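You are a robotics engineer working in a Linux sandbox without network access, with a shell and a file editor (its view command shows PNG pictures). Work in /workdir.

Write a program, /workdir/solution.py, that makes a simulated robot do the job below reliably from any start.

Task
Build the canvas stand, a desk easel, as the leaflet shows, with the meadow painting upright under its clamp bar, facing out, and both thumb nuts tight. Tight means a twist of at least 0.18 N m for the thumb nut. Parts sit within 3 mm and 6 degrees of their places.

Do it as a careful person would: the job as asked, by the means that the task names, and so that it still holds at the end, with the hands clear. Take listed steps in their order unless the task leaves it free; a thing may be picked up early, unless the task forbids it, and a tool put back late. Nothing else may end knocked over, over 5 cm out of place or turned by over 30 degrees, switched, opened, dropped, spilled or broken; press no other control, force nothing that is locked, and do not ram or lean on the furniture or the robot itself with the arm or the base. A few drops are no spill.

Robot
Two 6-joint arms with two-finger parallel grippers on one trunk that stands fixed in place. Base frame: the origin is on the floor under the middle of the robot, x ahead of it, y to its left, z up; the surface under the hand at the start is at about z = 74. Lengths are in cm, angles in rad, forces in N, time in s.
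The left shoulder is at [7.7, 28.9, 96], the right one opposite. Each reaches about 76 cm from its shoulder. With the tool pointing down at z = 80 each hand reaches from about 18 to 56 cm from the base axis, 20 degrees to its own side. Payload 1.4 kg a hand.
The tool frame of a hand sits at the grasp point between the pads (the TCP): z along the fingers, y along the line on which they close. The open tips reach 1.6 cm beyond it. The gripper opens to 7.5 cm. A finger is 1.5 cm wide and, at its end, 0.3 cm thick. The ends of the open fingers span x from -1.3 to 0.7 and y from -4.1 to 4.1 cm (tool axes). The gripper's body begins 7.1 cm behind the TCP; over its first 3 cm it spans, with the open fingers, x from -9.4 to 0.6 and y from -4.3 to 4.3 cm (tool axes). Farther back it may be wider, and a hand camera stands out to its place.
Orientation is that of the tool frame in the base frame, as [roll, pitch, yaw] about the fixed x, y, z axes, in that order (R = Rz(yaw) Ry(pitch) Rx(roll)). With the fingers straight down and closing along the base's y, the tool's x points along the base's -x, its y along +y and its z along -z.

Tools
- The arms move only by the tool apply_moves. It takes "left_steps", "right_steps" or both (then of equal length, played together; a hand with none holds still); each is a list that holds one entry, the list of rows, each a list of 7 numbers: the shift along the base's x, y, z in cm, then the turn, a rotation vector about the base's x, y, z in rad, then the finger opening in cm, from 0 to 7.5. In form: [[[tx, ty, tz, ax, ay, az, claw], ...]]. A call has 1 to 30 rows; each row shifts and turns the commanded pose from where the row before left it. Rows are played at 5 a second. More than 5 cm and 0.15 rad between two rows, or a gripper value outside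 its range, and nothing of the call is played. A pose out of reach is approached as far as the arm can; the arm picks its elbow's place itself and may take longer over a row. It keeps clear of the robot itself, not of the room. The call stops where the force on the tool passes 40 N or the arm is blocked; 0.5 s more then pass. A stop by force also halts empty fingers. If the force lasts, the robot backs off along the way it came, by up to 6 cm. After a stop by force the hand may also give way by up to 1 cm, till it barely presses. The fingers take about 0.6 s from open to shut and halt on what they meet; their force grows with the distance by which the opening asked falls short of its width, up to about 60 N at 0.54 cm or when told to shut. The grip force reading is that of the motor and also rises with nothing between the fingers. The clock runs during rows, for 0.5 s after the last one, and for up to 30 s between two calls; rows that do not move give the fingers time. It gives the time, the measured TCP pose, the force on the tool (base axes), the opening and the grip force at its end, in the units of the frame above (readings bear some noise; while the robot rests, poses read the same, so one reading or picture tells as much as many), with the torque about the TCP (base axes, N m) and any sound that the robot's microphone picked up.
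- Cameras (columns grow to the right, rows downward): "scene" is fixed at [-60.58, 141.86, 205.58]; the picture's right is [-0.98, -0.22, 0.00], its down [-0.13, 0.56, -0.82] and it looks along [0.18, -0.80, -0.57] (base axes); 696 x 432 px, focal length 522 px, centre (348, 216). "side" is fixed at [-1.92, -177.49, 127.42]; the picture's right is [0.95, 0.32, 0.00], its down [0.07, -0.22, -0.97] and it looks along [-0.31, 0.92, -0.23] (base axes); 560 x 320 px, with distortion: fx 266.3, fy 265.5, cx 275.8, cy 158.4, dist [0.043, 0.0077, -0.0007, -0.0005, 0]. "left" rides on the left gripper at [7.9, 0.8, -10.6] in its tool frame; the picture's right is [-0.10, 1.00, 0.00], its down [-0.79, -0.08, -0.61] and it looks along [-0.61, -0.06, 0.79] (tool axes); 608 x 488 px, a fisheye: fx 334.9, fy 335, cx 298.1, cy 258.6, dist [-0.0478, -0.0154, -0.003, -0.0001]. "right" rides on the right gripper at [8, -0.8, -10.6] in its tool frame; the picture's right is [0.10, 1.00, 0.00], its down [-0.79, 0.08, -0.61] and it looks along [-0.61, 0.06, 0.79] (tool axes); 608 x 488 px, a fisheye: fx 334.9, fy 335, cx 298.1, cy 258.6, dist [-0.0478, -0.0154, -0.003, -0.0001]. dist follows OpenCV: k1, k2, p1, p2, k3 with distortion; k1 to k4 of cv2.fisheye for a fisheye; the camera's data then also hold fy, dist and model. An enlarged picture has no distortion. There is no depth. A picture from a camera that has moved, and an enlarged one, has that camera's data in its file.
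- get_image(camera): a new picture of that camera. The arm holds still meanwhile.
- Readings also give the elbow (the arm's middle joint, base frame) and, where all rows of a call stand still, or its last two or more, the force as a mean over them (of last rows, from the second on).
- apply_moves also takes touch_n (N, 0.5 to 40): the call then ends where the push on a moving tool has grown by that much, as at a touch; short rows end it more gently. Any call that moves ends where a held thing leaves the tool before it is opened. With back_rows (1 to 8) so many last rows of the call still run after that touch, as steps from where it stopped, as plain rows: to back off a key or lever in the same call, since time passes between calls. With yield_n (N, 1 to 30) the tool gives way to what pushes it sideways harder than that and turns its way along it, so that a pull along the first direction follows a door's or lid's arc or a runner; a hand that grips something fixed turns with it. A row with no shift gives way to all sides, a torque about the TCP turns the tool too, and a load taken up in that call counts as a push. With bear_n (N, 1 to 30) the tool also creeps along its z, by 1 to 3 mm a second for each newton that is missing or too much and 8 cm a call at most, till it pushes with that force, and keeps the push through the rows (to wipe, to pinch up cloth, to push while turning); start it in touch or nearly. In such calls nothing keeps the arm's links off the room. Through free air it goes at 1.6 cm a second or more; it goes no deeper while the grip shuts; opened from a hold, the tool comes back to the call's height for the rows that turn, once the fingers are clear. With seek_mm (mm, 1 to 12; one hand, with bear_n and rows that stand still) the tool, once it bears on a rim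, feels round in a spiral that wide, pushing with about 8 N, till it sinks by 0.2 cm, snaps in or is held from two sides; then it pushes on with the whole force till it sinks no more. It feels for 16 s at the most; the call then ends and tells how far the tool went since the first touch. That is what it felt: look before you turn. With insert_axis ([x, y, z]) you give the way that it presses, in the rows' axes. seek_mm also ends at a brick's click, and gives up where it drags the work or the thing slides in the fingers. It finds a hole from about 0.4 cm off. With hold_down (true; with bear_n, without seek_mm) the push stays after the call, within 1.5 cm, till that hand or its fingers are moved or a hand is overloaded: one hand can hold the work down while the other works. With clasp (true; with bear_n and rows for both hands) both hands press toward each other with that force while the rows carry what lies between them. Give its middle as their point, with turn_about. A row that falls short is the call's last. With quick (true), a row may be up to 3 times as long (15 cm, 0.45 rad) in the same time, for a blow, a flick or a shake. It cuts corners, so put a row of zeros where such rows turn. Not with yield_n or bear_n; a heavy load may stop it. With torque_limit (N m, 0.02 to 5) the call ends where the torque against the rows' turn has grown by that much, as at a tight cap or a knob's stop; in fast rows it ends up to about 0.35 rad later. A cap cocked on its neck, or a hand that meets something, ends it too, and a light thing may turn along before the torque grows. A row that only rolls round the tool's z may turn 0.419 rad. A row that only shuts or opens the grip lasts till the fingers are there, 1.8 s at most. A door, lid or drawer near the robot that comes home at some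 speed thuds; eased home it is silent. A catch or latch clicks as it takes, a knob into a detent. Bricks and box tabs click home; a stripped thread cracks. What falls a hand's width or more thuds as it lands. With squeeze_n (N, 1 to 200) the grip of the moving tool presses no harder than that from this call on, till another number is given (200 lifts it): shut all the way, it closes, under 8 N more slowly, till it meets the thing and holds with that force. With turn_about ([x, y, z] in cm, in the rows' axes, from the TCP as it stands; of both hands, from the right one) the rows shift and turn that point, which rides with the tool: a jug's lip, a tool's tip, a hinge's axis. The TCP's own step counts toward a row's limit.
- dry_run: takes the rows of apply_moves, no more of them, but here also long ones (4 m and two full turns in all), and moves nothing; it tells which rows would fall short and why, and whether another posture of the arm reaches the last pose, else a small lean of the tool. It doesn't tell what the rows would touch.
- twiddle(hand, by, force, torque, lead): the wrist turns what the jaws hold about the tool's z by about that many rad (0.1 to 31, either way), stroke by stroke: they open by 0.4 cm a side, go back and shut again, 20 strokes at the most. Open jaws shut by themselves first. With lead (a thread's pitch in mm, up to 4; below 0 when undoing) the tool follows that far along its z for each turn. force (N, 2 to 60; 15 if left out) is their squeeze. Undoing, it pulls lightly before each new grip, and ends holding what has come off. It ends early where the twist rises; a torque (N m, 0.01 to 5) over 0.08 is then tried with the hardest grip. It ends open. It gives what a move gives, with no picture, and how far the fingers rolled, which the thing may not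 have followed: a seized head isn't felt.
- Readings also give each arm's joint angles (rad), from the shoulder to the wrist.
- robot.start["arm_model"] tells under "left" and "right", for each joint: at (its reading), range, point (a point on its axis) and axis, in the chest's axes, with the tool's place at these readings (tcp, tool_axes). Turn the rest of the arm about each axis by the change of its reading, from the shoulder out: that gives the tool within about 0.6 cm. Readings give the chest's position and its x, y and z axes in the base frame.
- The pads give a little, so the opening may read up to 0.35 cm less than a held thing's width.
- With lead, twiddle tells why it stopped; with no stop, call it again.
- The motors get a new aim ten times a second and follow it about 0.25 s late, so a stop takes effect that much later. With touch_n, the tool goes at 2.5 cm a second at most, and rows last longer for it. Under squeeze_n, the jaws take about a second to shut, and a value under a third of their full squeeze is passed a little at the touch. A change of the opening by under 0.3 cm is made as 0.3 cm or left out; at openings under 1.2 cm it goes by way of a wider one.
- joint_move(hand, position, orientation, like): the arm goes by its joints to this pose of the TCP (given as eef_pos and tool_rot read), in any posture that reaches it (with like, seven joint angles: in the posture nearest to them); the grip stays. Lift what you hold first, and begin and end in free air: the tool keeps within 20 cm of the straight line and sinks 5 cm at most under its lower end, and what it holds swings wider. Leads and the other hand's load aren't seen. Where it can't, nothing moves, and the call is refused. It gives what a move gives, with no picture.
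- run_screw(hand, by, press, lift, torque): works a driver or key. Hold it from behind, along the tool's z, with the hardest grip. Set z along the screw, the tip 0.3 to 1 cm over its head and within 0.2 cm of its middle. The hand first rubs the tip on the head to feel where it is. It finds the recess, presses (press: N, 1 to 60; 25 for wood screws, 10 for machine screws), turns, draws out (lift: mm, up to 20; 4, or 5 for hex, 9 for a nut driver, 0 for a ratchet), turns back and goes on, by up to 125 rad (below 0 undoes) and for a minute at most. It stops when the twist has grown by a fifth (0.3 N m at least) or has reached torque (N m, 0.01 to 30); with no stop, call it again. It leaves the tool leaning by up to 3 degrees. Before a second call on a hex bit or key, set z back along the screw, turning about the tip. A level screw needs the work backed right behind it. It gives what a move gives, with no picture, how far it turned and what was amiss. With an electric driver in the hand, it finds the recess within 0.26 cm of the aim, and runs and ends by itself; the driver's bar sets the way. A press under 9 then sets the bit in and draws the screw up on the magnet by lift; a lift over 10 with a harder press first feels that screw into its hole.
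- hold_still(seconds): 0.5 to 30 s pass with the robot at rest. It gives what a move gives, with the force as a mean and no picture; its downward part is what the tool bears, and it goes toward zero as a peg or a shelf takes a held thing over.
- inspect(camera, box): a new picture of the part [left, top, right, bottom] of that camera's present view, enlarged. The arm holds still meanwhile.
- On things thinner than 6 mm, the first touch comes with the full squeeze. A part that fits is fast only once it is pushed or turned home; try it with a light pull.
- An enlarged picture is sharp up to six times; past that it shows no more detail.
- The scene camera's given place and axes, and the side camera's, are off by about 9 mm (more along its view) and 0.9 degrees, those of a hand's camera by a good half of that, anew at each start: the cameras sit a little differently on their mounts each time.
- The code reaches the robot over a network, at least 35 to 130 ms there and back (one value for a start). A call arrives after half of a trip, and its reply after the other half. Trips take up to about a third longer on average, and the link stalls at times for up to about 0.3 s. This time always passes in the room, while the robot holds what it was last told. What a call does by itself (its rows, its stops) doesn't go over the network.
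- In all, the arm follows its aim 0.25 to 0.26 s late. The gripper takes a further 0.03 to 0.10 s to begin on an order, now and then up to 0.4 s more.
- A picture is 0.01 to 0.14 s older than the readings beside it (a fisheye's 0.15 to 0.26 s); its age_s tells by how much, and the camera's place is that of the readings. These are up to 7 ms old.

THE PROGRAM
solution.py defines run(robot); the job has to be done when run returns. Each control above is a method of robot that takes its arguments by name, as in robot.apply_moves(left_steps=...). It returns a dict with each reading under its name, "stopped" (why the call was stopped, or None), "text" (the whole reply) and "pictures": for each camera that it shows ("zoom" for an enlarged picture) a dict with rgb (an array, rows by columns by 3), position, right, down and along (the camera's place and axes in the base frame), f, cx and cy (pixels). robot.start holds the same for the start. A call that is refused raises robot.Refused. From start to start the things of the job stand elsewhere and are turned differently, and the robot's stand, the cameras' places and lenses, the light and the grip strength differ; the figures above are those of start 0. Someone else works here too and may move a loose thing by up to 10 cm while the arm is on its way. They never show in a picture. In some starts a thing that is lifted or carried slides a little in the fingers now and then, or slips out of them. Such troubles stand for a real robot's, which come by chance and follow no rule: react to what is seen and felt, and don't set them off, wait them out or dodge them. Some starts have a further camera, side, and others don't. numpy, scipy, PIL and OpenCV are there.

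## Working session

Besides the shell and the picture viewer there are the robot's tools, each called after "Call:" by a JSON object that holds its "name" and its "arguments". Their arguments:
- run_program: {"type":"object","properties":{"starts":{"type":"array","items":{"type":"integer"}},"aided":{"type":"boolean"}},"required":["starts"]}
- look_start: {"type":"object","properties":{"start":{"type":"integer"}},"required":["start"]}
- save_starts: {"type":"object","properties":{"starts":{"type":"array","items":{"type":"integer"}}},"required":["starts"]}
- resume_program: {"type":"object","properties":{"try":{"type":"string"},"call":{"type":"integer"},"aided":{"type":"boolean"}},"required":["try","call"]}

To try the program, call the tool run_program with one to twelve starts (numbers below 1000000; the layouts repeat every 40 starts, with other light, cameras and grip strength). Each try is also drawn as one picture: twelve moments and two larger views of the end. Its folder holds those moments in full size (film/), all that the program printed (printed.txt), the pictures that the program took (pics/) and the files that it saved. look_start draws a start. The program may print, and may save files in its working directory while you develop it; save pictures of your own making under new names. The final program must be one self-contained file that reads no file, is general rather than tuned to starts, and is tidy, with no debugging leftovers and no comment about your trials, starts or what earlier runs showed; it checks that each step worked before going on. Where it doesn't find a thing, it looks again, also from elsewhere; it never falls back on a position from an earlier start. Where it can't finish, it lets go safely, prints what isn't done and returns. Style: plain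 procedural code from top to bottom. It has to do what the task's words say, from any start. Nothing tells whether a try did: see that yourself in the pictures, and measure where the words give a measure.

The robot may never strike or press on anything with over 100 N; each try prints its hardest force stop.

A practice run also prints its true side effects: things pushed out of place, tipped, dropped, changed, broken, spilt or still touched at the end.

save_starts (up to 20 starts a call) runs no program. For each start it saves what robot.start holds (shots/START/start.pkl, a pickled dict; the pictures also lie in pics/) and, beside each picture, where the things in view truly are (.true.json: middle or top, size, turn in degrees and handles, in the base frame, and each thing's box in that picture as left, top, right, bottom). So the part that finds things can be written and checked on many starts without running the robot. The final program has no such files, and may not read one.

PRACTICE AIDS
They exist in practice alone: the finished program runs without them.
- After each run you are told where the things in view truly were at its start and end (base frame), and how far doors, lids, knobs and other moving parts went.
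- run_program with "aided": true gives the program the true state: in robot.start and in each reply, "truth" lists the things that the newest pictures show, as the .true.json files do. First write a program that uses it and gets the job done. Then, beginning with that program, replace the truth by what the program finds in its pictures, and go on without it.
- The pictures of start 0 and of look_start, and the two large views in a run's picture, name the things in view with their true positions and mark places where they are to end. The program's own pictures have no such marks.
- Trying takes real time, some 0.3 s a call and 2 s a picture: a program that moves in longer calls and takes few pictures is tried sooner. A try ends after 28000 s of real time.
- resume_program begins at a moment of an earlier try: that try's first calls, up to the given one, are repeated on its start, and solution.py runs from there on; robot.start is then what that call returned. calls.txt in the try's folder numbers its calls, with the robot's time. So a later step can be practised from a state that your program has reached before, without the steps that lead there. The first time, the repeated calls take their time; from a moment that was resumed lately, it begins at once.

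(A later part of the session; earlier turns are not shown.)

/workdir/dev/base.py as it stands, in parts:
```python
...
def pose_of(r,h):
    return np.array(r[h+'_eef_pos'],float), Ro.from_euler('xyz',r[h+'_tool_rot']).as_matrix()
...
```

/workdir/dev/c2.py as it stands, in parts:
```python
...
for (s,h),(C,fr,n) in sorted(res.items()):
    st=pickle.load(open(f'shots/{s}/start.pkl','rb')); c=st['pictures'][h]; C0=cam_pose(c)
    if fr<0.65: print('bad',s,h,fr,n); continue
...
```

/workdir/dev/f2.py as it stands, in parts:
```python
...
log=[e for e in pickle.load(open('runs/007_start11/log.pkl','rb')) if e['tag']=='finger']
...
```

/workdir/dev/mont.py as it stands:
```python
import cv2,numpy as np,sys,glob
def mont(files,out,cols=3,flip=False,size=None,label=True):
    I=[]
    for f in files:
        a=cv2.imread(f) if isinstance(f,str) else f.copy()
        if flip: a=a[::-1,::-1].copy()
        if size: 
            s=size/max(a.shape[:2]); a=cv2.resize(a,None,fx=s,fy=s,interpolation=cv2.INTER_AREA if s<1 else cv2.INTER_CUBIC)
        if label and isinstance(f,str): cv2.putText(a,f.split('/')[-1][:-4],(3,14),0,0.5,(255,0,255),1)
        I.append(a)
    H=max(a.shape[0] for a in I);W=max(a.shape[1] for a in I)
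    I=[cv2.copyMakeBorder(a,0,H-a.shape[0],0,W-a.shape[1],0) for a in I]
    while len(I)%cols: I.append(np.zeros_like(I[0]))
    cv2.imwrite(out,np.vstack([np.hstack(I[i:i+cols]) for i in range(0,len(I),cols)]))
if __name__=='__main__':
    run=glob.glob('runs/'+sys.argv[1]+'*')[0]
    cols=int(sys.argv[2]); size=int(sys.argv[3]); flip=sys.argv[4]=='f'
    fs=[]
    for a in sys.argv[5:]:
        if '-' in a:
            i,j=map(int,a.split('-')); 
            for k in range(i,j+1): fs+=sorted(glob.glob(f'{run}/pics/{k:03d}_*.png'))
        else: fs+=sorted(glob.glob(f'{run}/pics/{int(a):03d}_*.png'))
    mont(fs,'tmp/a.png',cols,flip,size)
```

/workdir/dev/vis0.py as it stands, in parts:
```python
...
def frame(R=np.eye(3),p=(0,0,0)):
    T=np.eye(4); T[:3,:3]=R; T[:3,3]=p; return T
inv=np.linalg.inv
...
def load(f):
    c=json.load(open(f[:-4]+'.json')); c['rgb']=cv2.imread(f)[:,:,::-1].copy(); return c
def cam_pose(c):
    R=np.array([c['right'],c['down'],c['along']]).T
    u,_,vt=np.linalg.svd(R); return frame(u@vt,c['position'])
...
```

View /workdir/tmp/a.png

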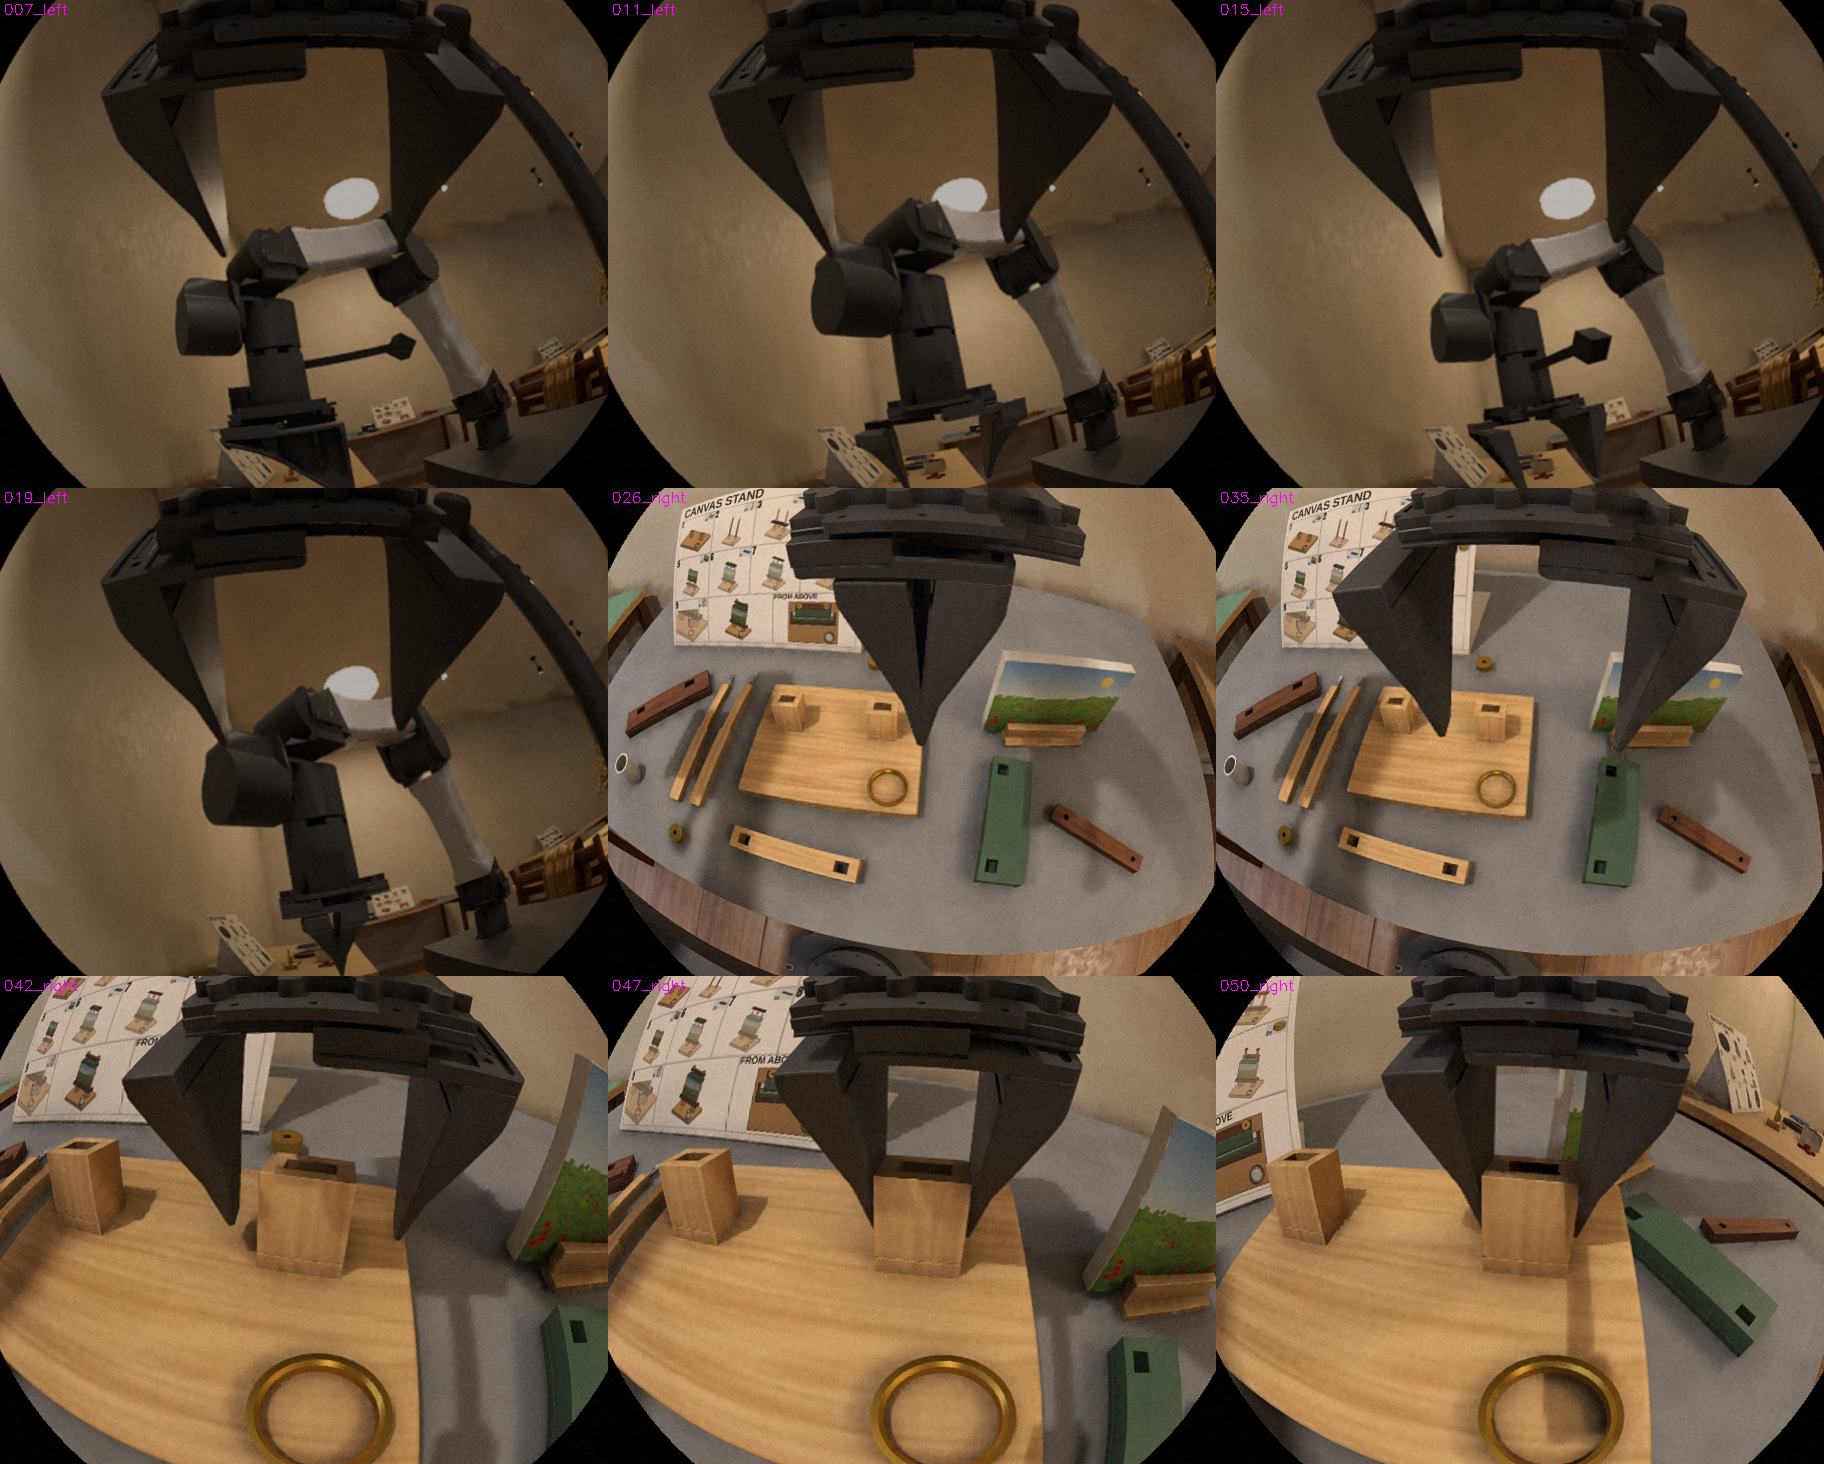

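```bash
cd /workdir && cat dev/m5.py dev/m6.py dev/f2.py; python3 -c "
import pickle,numpy as np
np.set_printoptions(precision=3,suppress=True,linewidth=200)
b=pickle.load(open('tmp/b006.pkl','rb')); print({k:round(v,3) for k,v in b[0].items()})
L=pickle.load(open('runs/006_start11/log.pkl','rb')); print(len(L), L[0].keys()); print({k:v for k,v in L[0]['read'].items() if k!='truth'}); print({k:(v if k!='rgb' else v.shape) for k,v in L[0]['cam'].items()})
print([(e['h'][0],e['tag']) for e in L])
"
```

```text
import sys; sys.path.insert(0,'dev')
from bundle import *
from base import pose_of
from scipy.optimize import least_squares
log=pickle.load(open('runs/006_start11/log.pkl','rb'))
D3,keep,cams,O=pickle.load(open('tmp/b006.pkl','rb'))
st=pickle.load(open('shots/11/start.pkl','rb'))
def axes(m,q):
    R=np.eye(3); t=np.zeros(3); out=[]
    for i in range(7):
        a=np.array(m['axis'][i])
        if not a.any(): continue
        a=unit(a); p=np.array(m['point'][i]); out.append((R@p+t+[0,0,96],R@a))
        Ri=rot(a*(q[i]-m['at'][i])); t=t+R@(p-Ri@p); R=R@Ri
    return out
for h in ('right','left'):
    rows=[]
    for i,C1 in zip(keep,cams):
        e=log[i]
        if e['h']!=h: continue
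        C=cam_pose(e['cam']); q=np.array(e['read'][h+'_joint angles']); ax=axes(st['arm_model'][h],q); p,R=pose_of(e['read'],h)
        w=Ro.from_matrix(C1[:3,:3]@C[:3,:3].T).as_rotvec(); d=C1[:3,3]-C[:3,3]
        J=np.array([np.r_[a,np.cross(a,C[:3,3]-pp)] for pp,a in ax]).T
        tcp=app(C1@inv(C),p)-p
        dq=np.linalg.solve(J,np.r_[w,d])
        rows.append((q,J,w,d,R,C,ax,p,e['tag']))
        if h=='right' and (e['tag']=='view' or i%3==0): print(e['tag'],q[[0,1,3,4,5,6]].round(2),'w',np.degrees(w).round(1),'wtool',np.degrees(R.T@w).round(1),'tcp',tcp,'dq',np.degrees(dq).round(1))
    pickle.dump(rows,open(f'tmp/rows_{h}.pkl','wb'))
import sys; sys.path.insert(0,'dev')
from bundle import *
def sk(v): return np.array([[0,-v[2],v[1]],[v[2],0,-v[0]],[-v[1],v[0],0]])
for h in ('right','left'):
    rows=[r for r in pickle.load(open(f'tmp/rows_{h}.pkl','rb')) if r[-1]=='view']
    def feats(r,use):
        q,J,w,d,R,C,ax,p,_=r; cols=[]; q=q[[0,1,3,4,5,6]]
        if 'off' in use: cols+=list(J.T)
        if 'tool' in use:
            for a in R.T: cols.append(np.r_[a,np.cross(a,C[:3,3]-p)])
            for a in R.T: cols.append(np.r_[0,0,0,a]*30)
        if 'base' in use:
            for a in np.eye(3): cols.append(np.r_[a,np.cross(a,C[:3,3]-ax[0][0])])
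            for a in np.eye(3): cols.append(np.r_[0,0,0,a]*30)
        if 'grav' in use:
            ms=[((ax[1][0]+ax[2][0])/2,1.3,2),((ax[2][0]+ax[3][0])/2,1.0,3),(ax[3][0],0.4,3),(ax[4][0],0.4,4),(p-R[:,2]*12-R[:,0]*3,0.7,6)]
            for j in range(1,6):
                tau=sum(np.cross(P-ax[j][0],[0,0,-m*9.81/100])@ax[j][1] for P,m,k in ms if k>j)
                cols.append(J[:,j]*tau/(3 if j<3 else 1))
        if 'sin' in use:
            for j in range(6): cols+= [J[:,j]*np.sin(q[j]),J[:,j]*np.cos(q[j])]
        if 'lin' in use:
            for j in range(6): cols+= [J[:,j]*q[j]]
        return np.array(cols).T
    for use in (['off'],['tool'],['off','tool'],['off','tool','grav'],['off','tool','base'],['off','tool','base','grav'],['off','tool','lin'],['off','tool','grav','lin'],['off','tool','sin']):
        Wt=np.r_[[25]*3,[1]*3]
        A=np.vstack([feats(r,use)*Wt[:,None] for r in rows]); b=np.concatenate([np.r_[r[2],r[3]]*Wt for r in rows]); ww=np.ones(len(b))
        for _ in range(5):
            x=np.linalg.solve(A.T@(A*ww[:,None])+np.eye(A.shape[1])*(0.08/0.04)**2,A.T@(b*ww)); e=(b-A@x).reshape(-1,6); ww=np.repeat(1/(1+(np.linalg.norm(e,axis=1)/0.3)**2),6)
        print(h,use,'rot deg',np.degrees(np.median(np.linalg.norm(e[:,:3],axis=1))/25).round(2),'pos',np.median(np.linalg.norm(e[:,3:],axis=1)).round(2), np.degrees(x).round(1) if use in(['off','tool','grav'],['off','tool']) else '')
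import sys; sys.path.insert(0,'dev')
from bundle import *
from base import pose_of
log=[e for e in pickle.load(open('runs/007_start11/log.pkl','rb')) if e['tag']=='finger']
ths=np.array([33.6,35,37,39,41,44,47,50,53,56,59]); TH=np.radians(ths); Y=np.arange(-0.8,0.85,0.001)
# rough edge places (panel px) at theta 33.6, 40, 56, 60 for w=2.5,5,7.5
rough={'LO':[[366,338,242,232],[322,285,174,162],[279,235,106,90]],'LI':[[378,378,373,372],[335,335,332,331],[292,292,289,288]],
       'RI':[[466,465,469,470],[509,507,511,512],[553,548,552,553]],'RO':[[480,510,632,649],[523,563,702,720],[568,614,768,788]]}
E={}
for k,e in enumerate(log[2:]):
    c=e['cam']; p,R=pose_of(e['read'],'right'); X=inv(frame(R,p))@cam_pose(c)
    d=np.stack([-np.sin(TH)[:,None]+0*Y,Y+0*TH[:,None],np.cos(TH)[:,None]+0*Y],-1)
    uv=project(c,d@X[:3,:3]).astype(np.float32)
    im=cv2.remap(cv2.GaussianBlur(c['rgb'].astype(np.float32),(0,0),.8),uv[...,0],uv[...,1],cv2.INTER_CUBIC).sum(2)
    g=np.gradient(cv2.blur(im,(3,1)),axis=1)
    for n,s in (('LO',-1),('LI',1),('RI',-1),('RO',1)):
        u0=2*np.interp(ths,[33.6,40,56,60],rough[n][k]); u=np.arange(len(Y))
        E.setdefault(n,[]).append(Y[(s*g*(np.abs(u-u0[:,None])<22)).argmax(1)])
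w=np.array([2.51,4.99,7.5]); c0=X[:3,3]
for n in E:
    s=-1 if n[0]=='L' else 1; A=np.array(E[n]); sl,ic=np.polyfit(s*w/2,A,1); rho=1/sl
    print(n); print(np.c_[ths,c0[0]-rho*np.sin(TH),s*(ic*rho+c0[1]),c0[2]+rho*np.cos(TH)].T)
{'bt': np.float64(2.073), 'bx': 11, 'by': 8.5, 'sx': np.float64(5.999), 'sy': np.float64(2.697), 'sz': np.float64(6.199), 'tilt': np.float64(0.18), 'sw': np.float64(3.583), 'sd': np.float64(2.678), 'hw': np.float64(1.998), 'hd': np.float64(1.152), 'rx': np.float64(7.512), 'ry': np.float64(-5.682), 'ro': np.float64(2.26), 'ri': np.float64(2.26), 'rz': np.float64(2.34), 'ul': np.float64(11.954), 'ut': np.float64(20.666), 'us': np.float64(22.992), 'uw': np.float64(1.474), 'ur': 0.3, 'lt': np.float64(1.301), 'lh': np.float64(1.929), 'll': np.float64(0.002), 'ly': np.float64(1.353), 'lw': np.float64(2.041), 'ld': np.float64(1.175), 'lx': np.float64(5.978), 'kw': np.float64(1.43), 'kd': np.float64(1.231), 'kx': np.float64(5.997), 'ky': np.float64(0.002), 'cy': np.float64(1.22), 'cw': np.float64(1.47), 'cd': np.float64(1.241), 'cx': np.float64(6.0), 'hr': 0.4, 'hx': np.float64(6.042), 'nh': np.float64(0.579), 'nr': 0.33, 'ci': np.float64(1.319)}
73 dict_keys(['h', 'tag', 'cam', 'read', 'cmd'])
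{'right_eef_pos': [38.28, 3.95, 94.9], 'right_tool_rot': [3.08, 0.346, 2.291], 'right_ft_force': [-3.5, -4.7, -2.2], 'right_wrist_torque': [0.08, 0.01, 0.05], 'right_grip_width': 7.5, 'right_grasp_force': 0.0, 'right_joint angles': [0.845, 0.812, 0.0, 0.792, 1.518, 1.922, 1.681], 'right_elbow': [20.01, -14.21, 114.21], 'right hand out of reach, approached as far as the arm can': 'row 8 (row 8: joint 4 at its end (1 is at the shoulder); short by 0.5 cm and 0.017 rad)', "right joints allow a turn about the tool's z of": [0.349, 0.0]}
{'position': array([ 29.9 ,  11.26, 102.1 ]), 'right': array([0.675, 0.737, 0.026]), 'down': array([ 0.378, -0.376,  0.846]), 'along': array([ 0.633, -0.562, -0.532]), 'f': 334.9, 'cx': 298.1, 'cy': 258.6, 'fy': 335.0, 'dist': array([-0.048, -0.015, -0.003, -0.   ]), 'model': 'fisheye', 'age_s': 0.228, 'rgb': (488, 608, 3)}
[('r', 'view'), ('r', 'view'), ('r', 'view'), ('r', 'view'), ('r', 'view'), ('r', 'view'), ('r', 'view'), ('r', 'view'), ('r', 'view'), ('r', 'view'), ('r', 'view'), ('r', 'view'), ('r', 'view'), ('r', 'view'), ('r', 'view'), ('r', 'view'), ('r', 'view'), ('r', 'view'), ('r', 'view'), ('r', 'view'), ('r', 'view'), ('r', 'view'), ('r', 'fine'), ('r', 'fine'), ('r', 'fine'), ('r', 'fine'), ('r', 'fine'), ('r', 'fine'), ('r', 'fine'), ('r', 'fine'), ('r', 'fine'), ('r', 'fine'), ('r', 'fine'), ('r', 'fine'), ('r', 'fine'), ('r', 'fine'), ('r', 'fine'), ('r', 'fine'), ('r', 'fine'), ('r', 'fine'), ('r', 'fine'), ('r', 'fine'), ('r', 'fine'), ('r', 'fine'), ('r', 'fine'), ('r', 'fine'), ('r', 'fine'), ('r', 'fine'), ('r', 'fine'), ('r', 'fine'), ('l', 'view'), ('l', 'view'), ('l', 'view'), ('l', 'view'), ('l', 'view'), ('l', 'view'), ('l', 'view'), ('l', 'view'), ('l', 'view'), ('l', 'view'), ('l', 'view'), ('l', 'view'), ('l',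 'view'), ('l', 'view'), ('l', 'view'), ('l', 'view'), ('l', 'view'), ('l', 'view'), ('l', 'view'), ('l', 'view'), ('l', 'view'), ('l', 'view'), ('l', 'fine')]
```

```bash
cd /workdir && cat dev/c2.py | head -40; python3 - <<'E'
import pickle,numpy as np,sys
sys.path.insert(0,'dev')
from vis0 import *
from base import pose_of
for s in range(0,40,3):
    st=pickle.load(open(f'shots/{s}/start.pkl','rb'))
    o=[]
    for h in ('left','right'):
        p,R=pose_of(st,h); X=inv(frame(R,p))@cam_pose(st['pictures'][h]); o.append((X[:3,3].round(2).tolist(),X[:3,2].round(3).tolist()))
    print(s,st['chest position'],o)
print(repr(st['pictures']['left']['right']),repr(st['pictures']['left']['position']),st['pictures']['left']['dist'])
print(list(st.keys()))
E
cat shots/0/pics/000_left.true.json | head -c 1500
```

```text
import sys; sys.path.insert(0,'dev')
from bundle import *
res={**pickle.load(open('tmp/startcams0.pkl','rb')),**pickle.load(open('tmp/startcams1.pkl','rb'))}
S={}; edges={}; errs=[]
SK={'easel base':[(x,y,2) for x in(-9,-4,0,3) for y in(-7,-4,-1)],'easel upright':[(0,0,z) for z in range(2,20,2)],'easel ledge':[(x,-.5,1.2) for x in range(-8,9,2)],'back rail':[(x,0,1.5) for x in range(-4,5)],'clamp bar':[(x,-1,1.8) for x in range(-6,7,2)],'head rail':[(x,0,1) for x in range(-4,5)],'thumb nut':[(.8,0,1.3),(-.8,0,1.3),(0,.8,1.3),(0,-.8,1.3)],'small brush cup':[(1.7*np.cos(a),1.7*np.sin(a),4.2) for a in range(6)],'poppy meadow painting':[(x,-.8,4.5) for x in range(-7,8,2)],'sky':[(x,-.8,11.5) for x in range(-7,3,2)]}
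grays=[]
for (s,h),(C,fr,n) in sorted(res.items()):
    st=pickle.load(open(f'shots/{s}/start.pkl','rb')); c=st['pictures'][h]; C0=cam_pose(c)
    if fr<0.65: print('bad',s,h,fr,n); continue
    errs.append(np.r_[np.degrees(Ro.from_matrix(C[:3,:3]@C0[:3,:3].T).magnitude()),C[:3,3]-C0[:3,3]])
    L=np.log(cv2.GaussianBlur(c['rgb'],(0,0),1).astype(np.float32)+6); F=np.dstack([L[...,1],L[...,0]-L[...,1],L[...,1]-L[...,2]])
    def samp(P):
        u=np.round(project(c,app(inv(C),P))).astype(int); ok=(u[:,0]>30)&(u[:,0]<578)&(u[:,1]>10)&(u[:,1]<480); ok[ok]&=~handmask(c)[u[ok,1],u[ok,0]]; return F[u[ok,1],u[ok,0]],ok
    G=np.stack(np.meshgrid(np.arange(40,60,.5),np.arange(-45,45,.5),[74.]),-1).reshape(-1,3); f,_=samp(G); g=np.median(f,0)
    for _ in range(5): g=np.median(f[np.linalg.norm(f[:,1:]-g[1:],axis=1)<.12],0)
    grays.append(g); S.setdefault('table',[]).append((f[np.linalg.norm(f[:,1:]-g[1:],axis=1)<.25]-g)[::50])
    for t in things(s):
        for k in [t['name']]+(['sky'] if 'paint' in t['name'] else []):
            if k in SK: S.setdefault(k,[]).append(samp(app(true_pose(t),np.array(SK[k],float)))[0]-g)
    xs=np.arange(8,50,.25); e=[]
    for y in np.arange(-45,46,3.):
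        f,ok=samp(np.c_[xs,xs*0+y,xs*0+74]); gr=np.linalg.norm(f[:,1:]-g[1:],axis=1)<.12; x=xs[ok]
        k=[i for i in range(2,len(x)-8) if gr[i:i+8].all() and not gr[i-2:i].any()]
        if k: e.append((y,x[k[0]]))
    edges.setdefault(s,[]).extend(e)
for k,v in S.items():
    v=np.vstack(v); print(k,len(v),*[np.percentile(v[:,i],[3,15,50,85,97]) for i in range(3)])
print('gray',np.percentile(grays,[0,50,100],axis=0)); errs=np.array(errs); print('rot err',np.percentile(errs[:,0],[0,25,50,75,100]),'pos sd',errs[:,1:].std(0),errs[:,1:].mean(0))
o=''
for s,e in edges.items():
    e=np.array(e)
    if len(e)<4: continue
    best=max(((np.abs(e[:,1]-a-b*e[:,0])<.5).sum(),a,b) for a in np.arange(10,48,.25) for b in np.arange(-.15,.15,.01)); o+=f'{s}:{best[1]:.0f}/{best[2]:.2f} '
print(o)
0 [0.01, -0.0, 96.01] [([7.88, 0.63, -10.66], [-0.609, -0.061, 0.791]), ([7.92, -0.85, -10.62], [-0.61, 0.057, 0.79])]
3 [-0.01, 0.01, 96.01] [([8.06, 0.84, -10.64], [-0.609, -0.059, 0.791]), ([8.01, -0.74, -10.62], [-0.608, 0.06, 0.791])]
6 [0.0, -0.01, 96.02] [([7.96, 0.67, -10.65], [-0.61, -0.06, 0.79]), ([7.96, -0.88, -10.61], [-0.61, 0.06, 0.79])]
9 [0.0, -0.01, 96.0] [([8.06, 0.9, -10.67], [-0.609, -0.06, 0.791]), ([7.99, -0.7, -10.59], [-0.609, 0.06, 0.791])]
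12 [0.0, 0.01, 95.98] [([8.08, 0.69, -10.64], [-0.609, -0.06, 0.791]), ([8.06, -0.84, -10.58], [-0.609, 0.058, 0.791])]
15 [-0.0, 0.01, 96.0] [([7.89, 0.86, -10.66], [-0.609, -0.059, 0.791]), ([7.92, -0.72, -10.62], [-0.609, 0.06, 0.791])]
18 [0.0, -0.01, 96.0] [([8.1, 0.76, -10.68], [-0.609, -0.059, 0.791]), ([8.05, -0.81, -10.61], [-0.609, 0.06, 0.791])]
21 [0.0, 0.01, 96.02] [([8.04, 0.81, -10.65], [-0.61, -0.058, 0.791]), ([8.03, -0.73, -10.6], [-0.609, 0.061, 0.791])]
24 [-0.01, 0.0, 95.99] [([7.83, 0.67, -10.66], [-0.609, -0.06, 0.791]), ([7.84, -0.87, -10.6], [-0.609, 0.059, 0.791])]
27 [0.01, -0.02, 95.98] [([7.92, 0.92, -10.66], [-0.61, -0.059, 0.79]), ([7.91, -0.67, -10.61], [-0.609, 0.059, 0.791])]
30 [0.01, -0.02, 96.02] [([8.09, 0.78, -10.67], [-0.609, -0.058, 0.791]), ([8.02, -0.8, -10.62], [-0.608, 0.061, 0.792])]
33 [0.01, -0.01, 96.01] [([7.96, 0.98, -10.68], [-0.61, -0.06, 0.79]), ([7.95, -0.63, -10.62], [-0.609, 0.059, 0.791])]
36 [-0.02, 0.01, 96.01] [([8.07, 0.82, -10.68], [-0.608, -0.06, 0.792]), ([8.04, -0.75, -10.61], [-0.61, 0.059, 0.79])]
39 [-0.0, -0.0, 96.0] [([7.98, 0.63, -10.66], [-0.61, -0.058, 0.79]), ([7.99, -0.89, -10.63], [-0.61, 0.063, 0.79])]
array([ 0.1016,  0.9948, -0.007 ]) array([ 25.31,  21.87, 110.02]) [-0.0478 -0.0154 -0.003  -0.0001]
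['stopped', 'text', 'clock', 'left_eef_pos', 'left_tool_rot', 'left_ft_force', 'left_wrist_torque', 'left_grip_width', 'left_grasp_force', 'left_joint angles', 'left_elbow', 'right_eef_pos', 'right_tool_rot', 'right_ft_force', 'right_wrist_torque', 'right_grip_width', 'right_grasp_force', 'right_joint angles', 'right_elbow', 'chest position', 'chest axes', 'pictures', 'arm_model']
{"time_s": 0.0, "things": [{"name": "easel base", "centre": [54.0, -8.5, 77.2], "size": [22.0, 17.0, 6.5], "yaw": -92.0, "tilt": 0, "foot_top_z": [74.0, 80.5], "box": [98, 229, 267, 332]}, {"name": "easel upright", "centre": [38.0, 9.1, 74.6], "size": [2.0, 1.2, 23.1], "yaw": -107.0, "tilt": 90, "foot_top_z": [74.0, 75.2], "box": [280, 60, 351, 251]}, {"name": "easel upright", "centre": [36.2, 18.5, 74.6], "size": [2.0, 1.2, 23.1], "yaw": -86.0, "tilt": 90, "foot_top_z": [74.0, 75.2], "box": [370, 40, 417, 219]}, {"name": "easel ledge", "centre": [37.1, 25.5, 75.0], "size": [20.0, 5.2, 2.1], "yaw": -5.0, "tilt": 0, "foot_top_z": [74.0, 76.1], "box": [397, 62, 511, 239]}, {"name": "back rail", "centre": [31.3, -21.7, 74.9], "size": [15.6, 2.7, 1.8], "yaw": -67.0, "tilt": 0, "foot_top_z": [74.0, 75.8], "box": [22, 101, 102, 195]}, {"name": "clamp bar", "centre": [28.9, -45.2, 75.0], "size": [15.6, 5.1, 2.0], "yaw": -11.0, "tilt": 0, "foot_top_z": [74.0, 76.0], "box": [-45, 104, 17, 225]}, {"name": "head rail", "centre": [42.2, -34.9, 74.6], "size": [15.6, 2.4, 1.2], "yaw": -15.0, "tilt": 0, "foot_top_z": [74.0, 75.2], "box": [9, 177, 51, 270]}, {"name": "poppy meadow painting", "centre": [56.7, -31.8, 81.3], "size": [18.0, 1.6, 13.0], "yaw": -100.0, "tilt": 0, "foot_top_z": [74.8, 87.8], "box": [7, 283, 123, 376]}, {"name": "small brush cup", "centre": [44.5, 45.2, 76.1], "size": [3.7, 3.7, 4.2],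 "yaw": 178.0, "tilt": 0, "foot_top_z": [74.0, 78.2], "box": [540, 201, 571, 241]},
```

```bash
cd /workdir && python3 dev/mont.py 005 4 450 f 3 4 7 11 12 15 19 22 23 28 29 32 36 37
```

```text
(no output)
```

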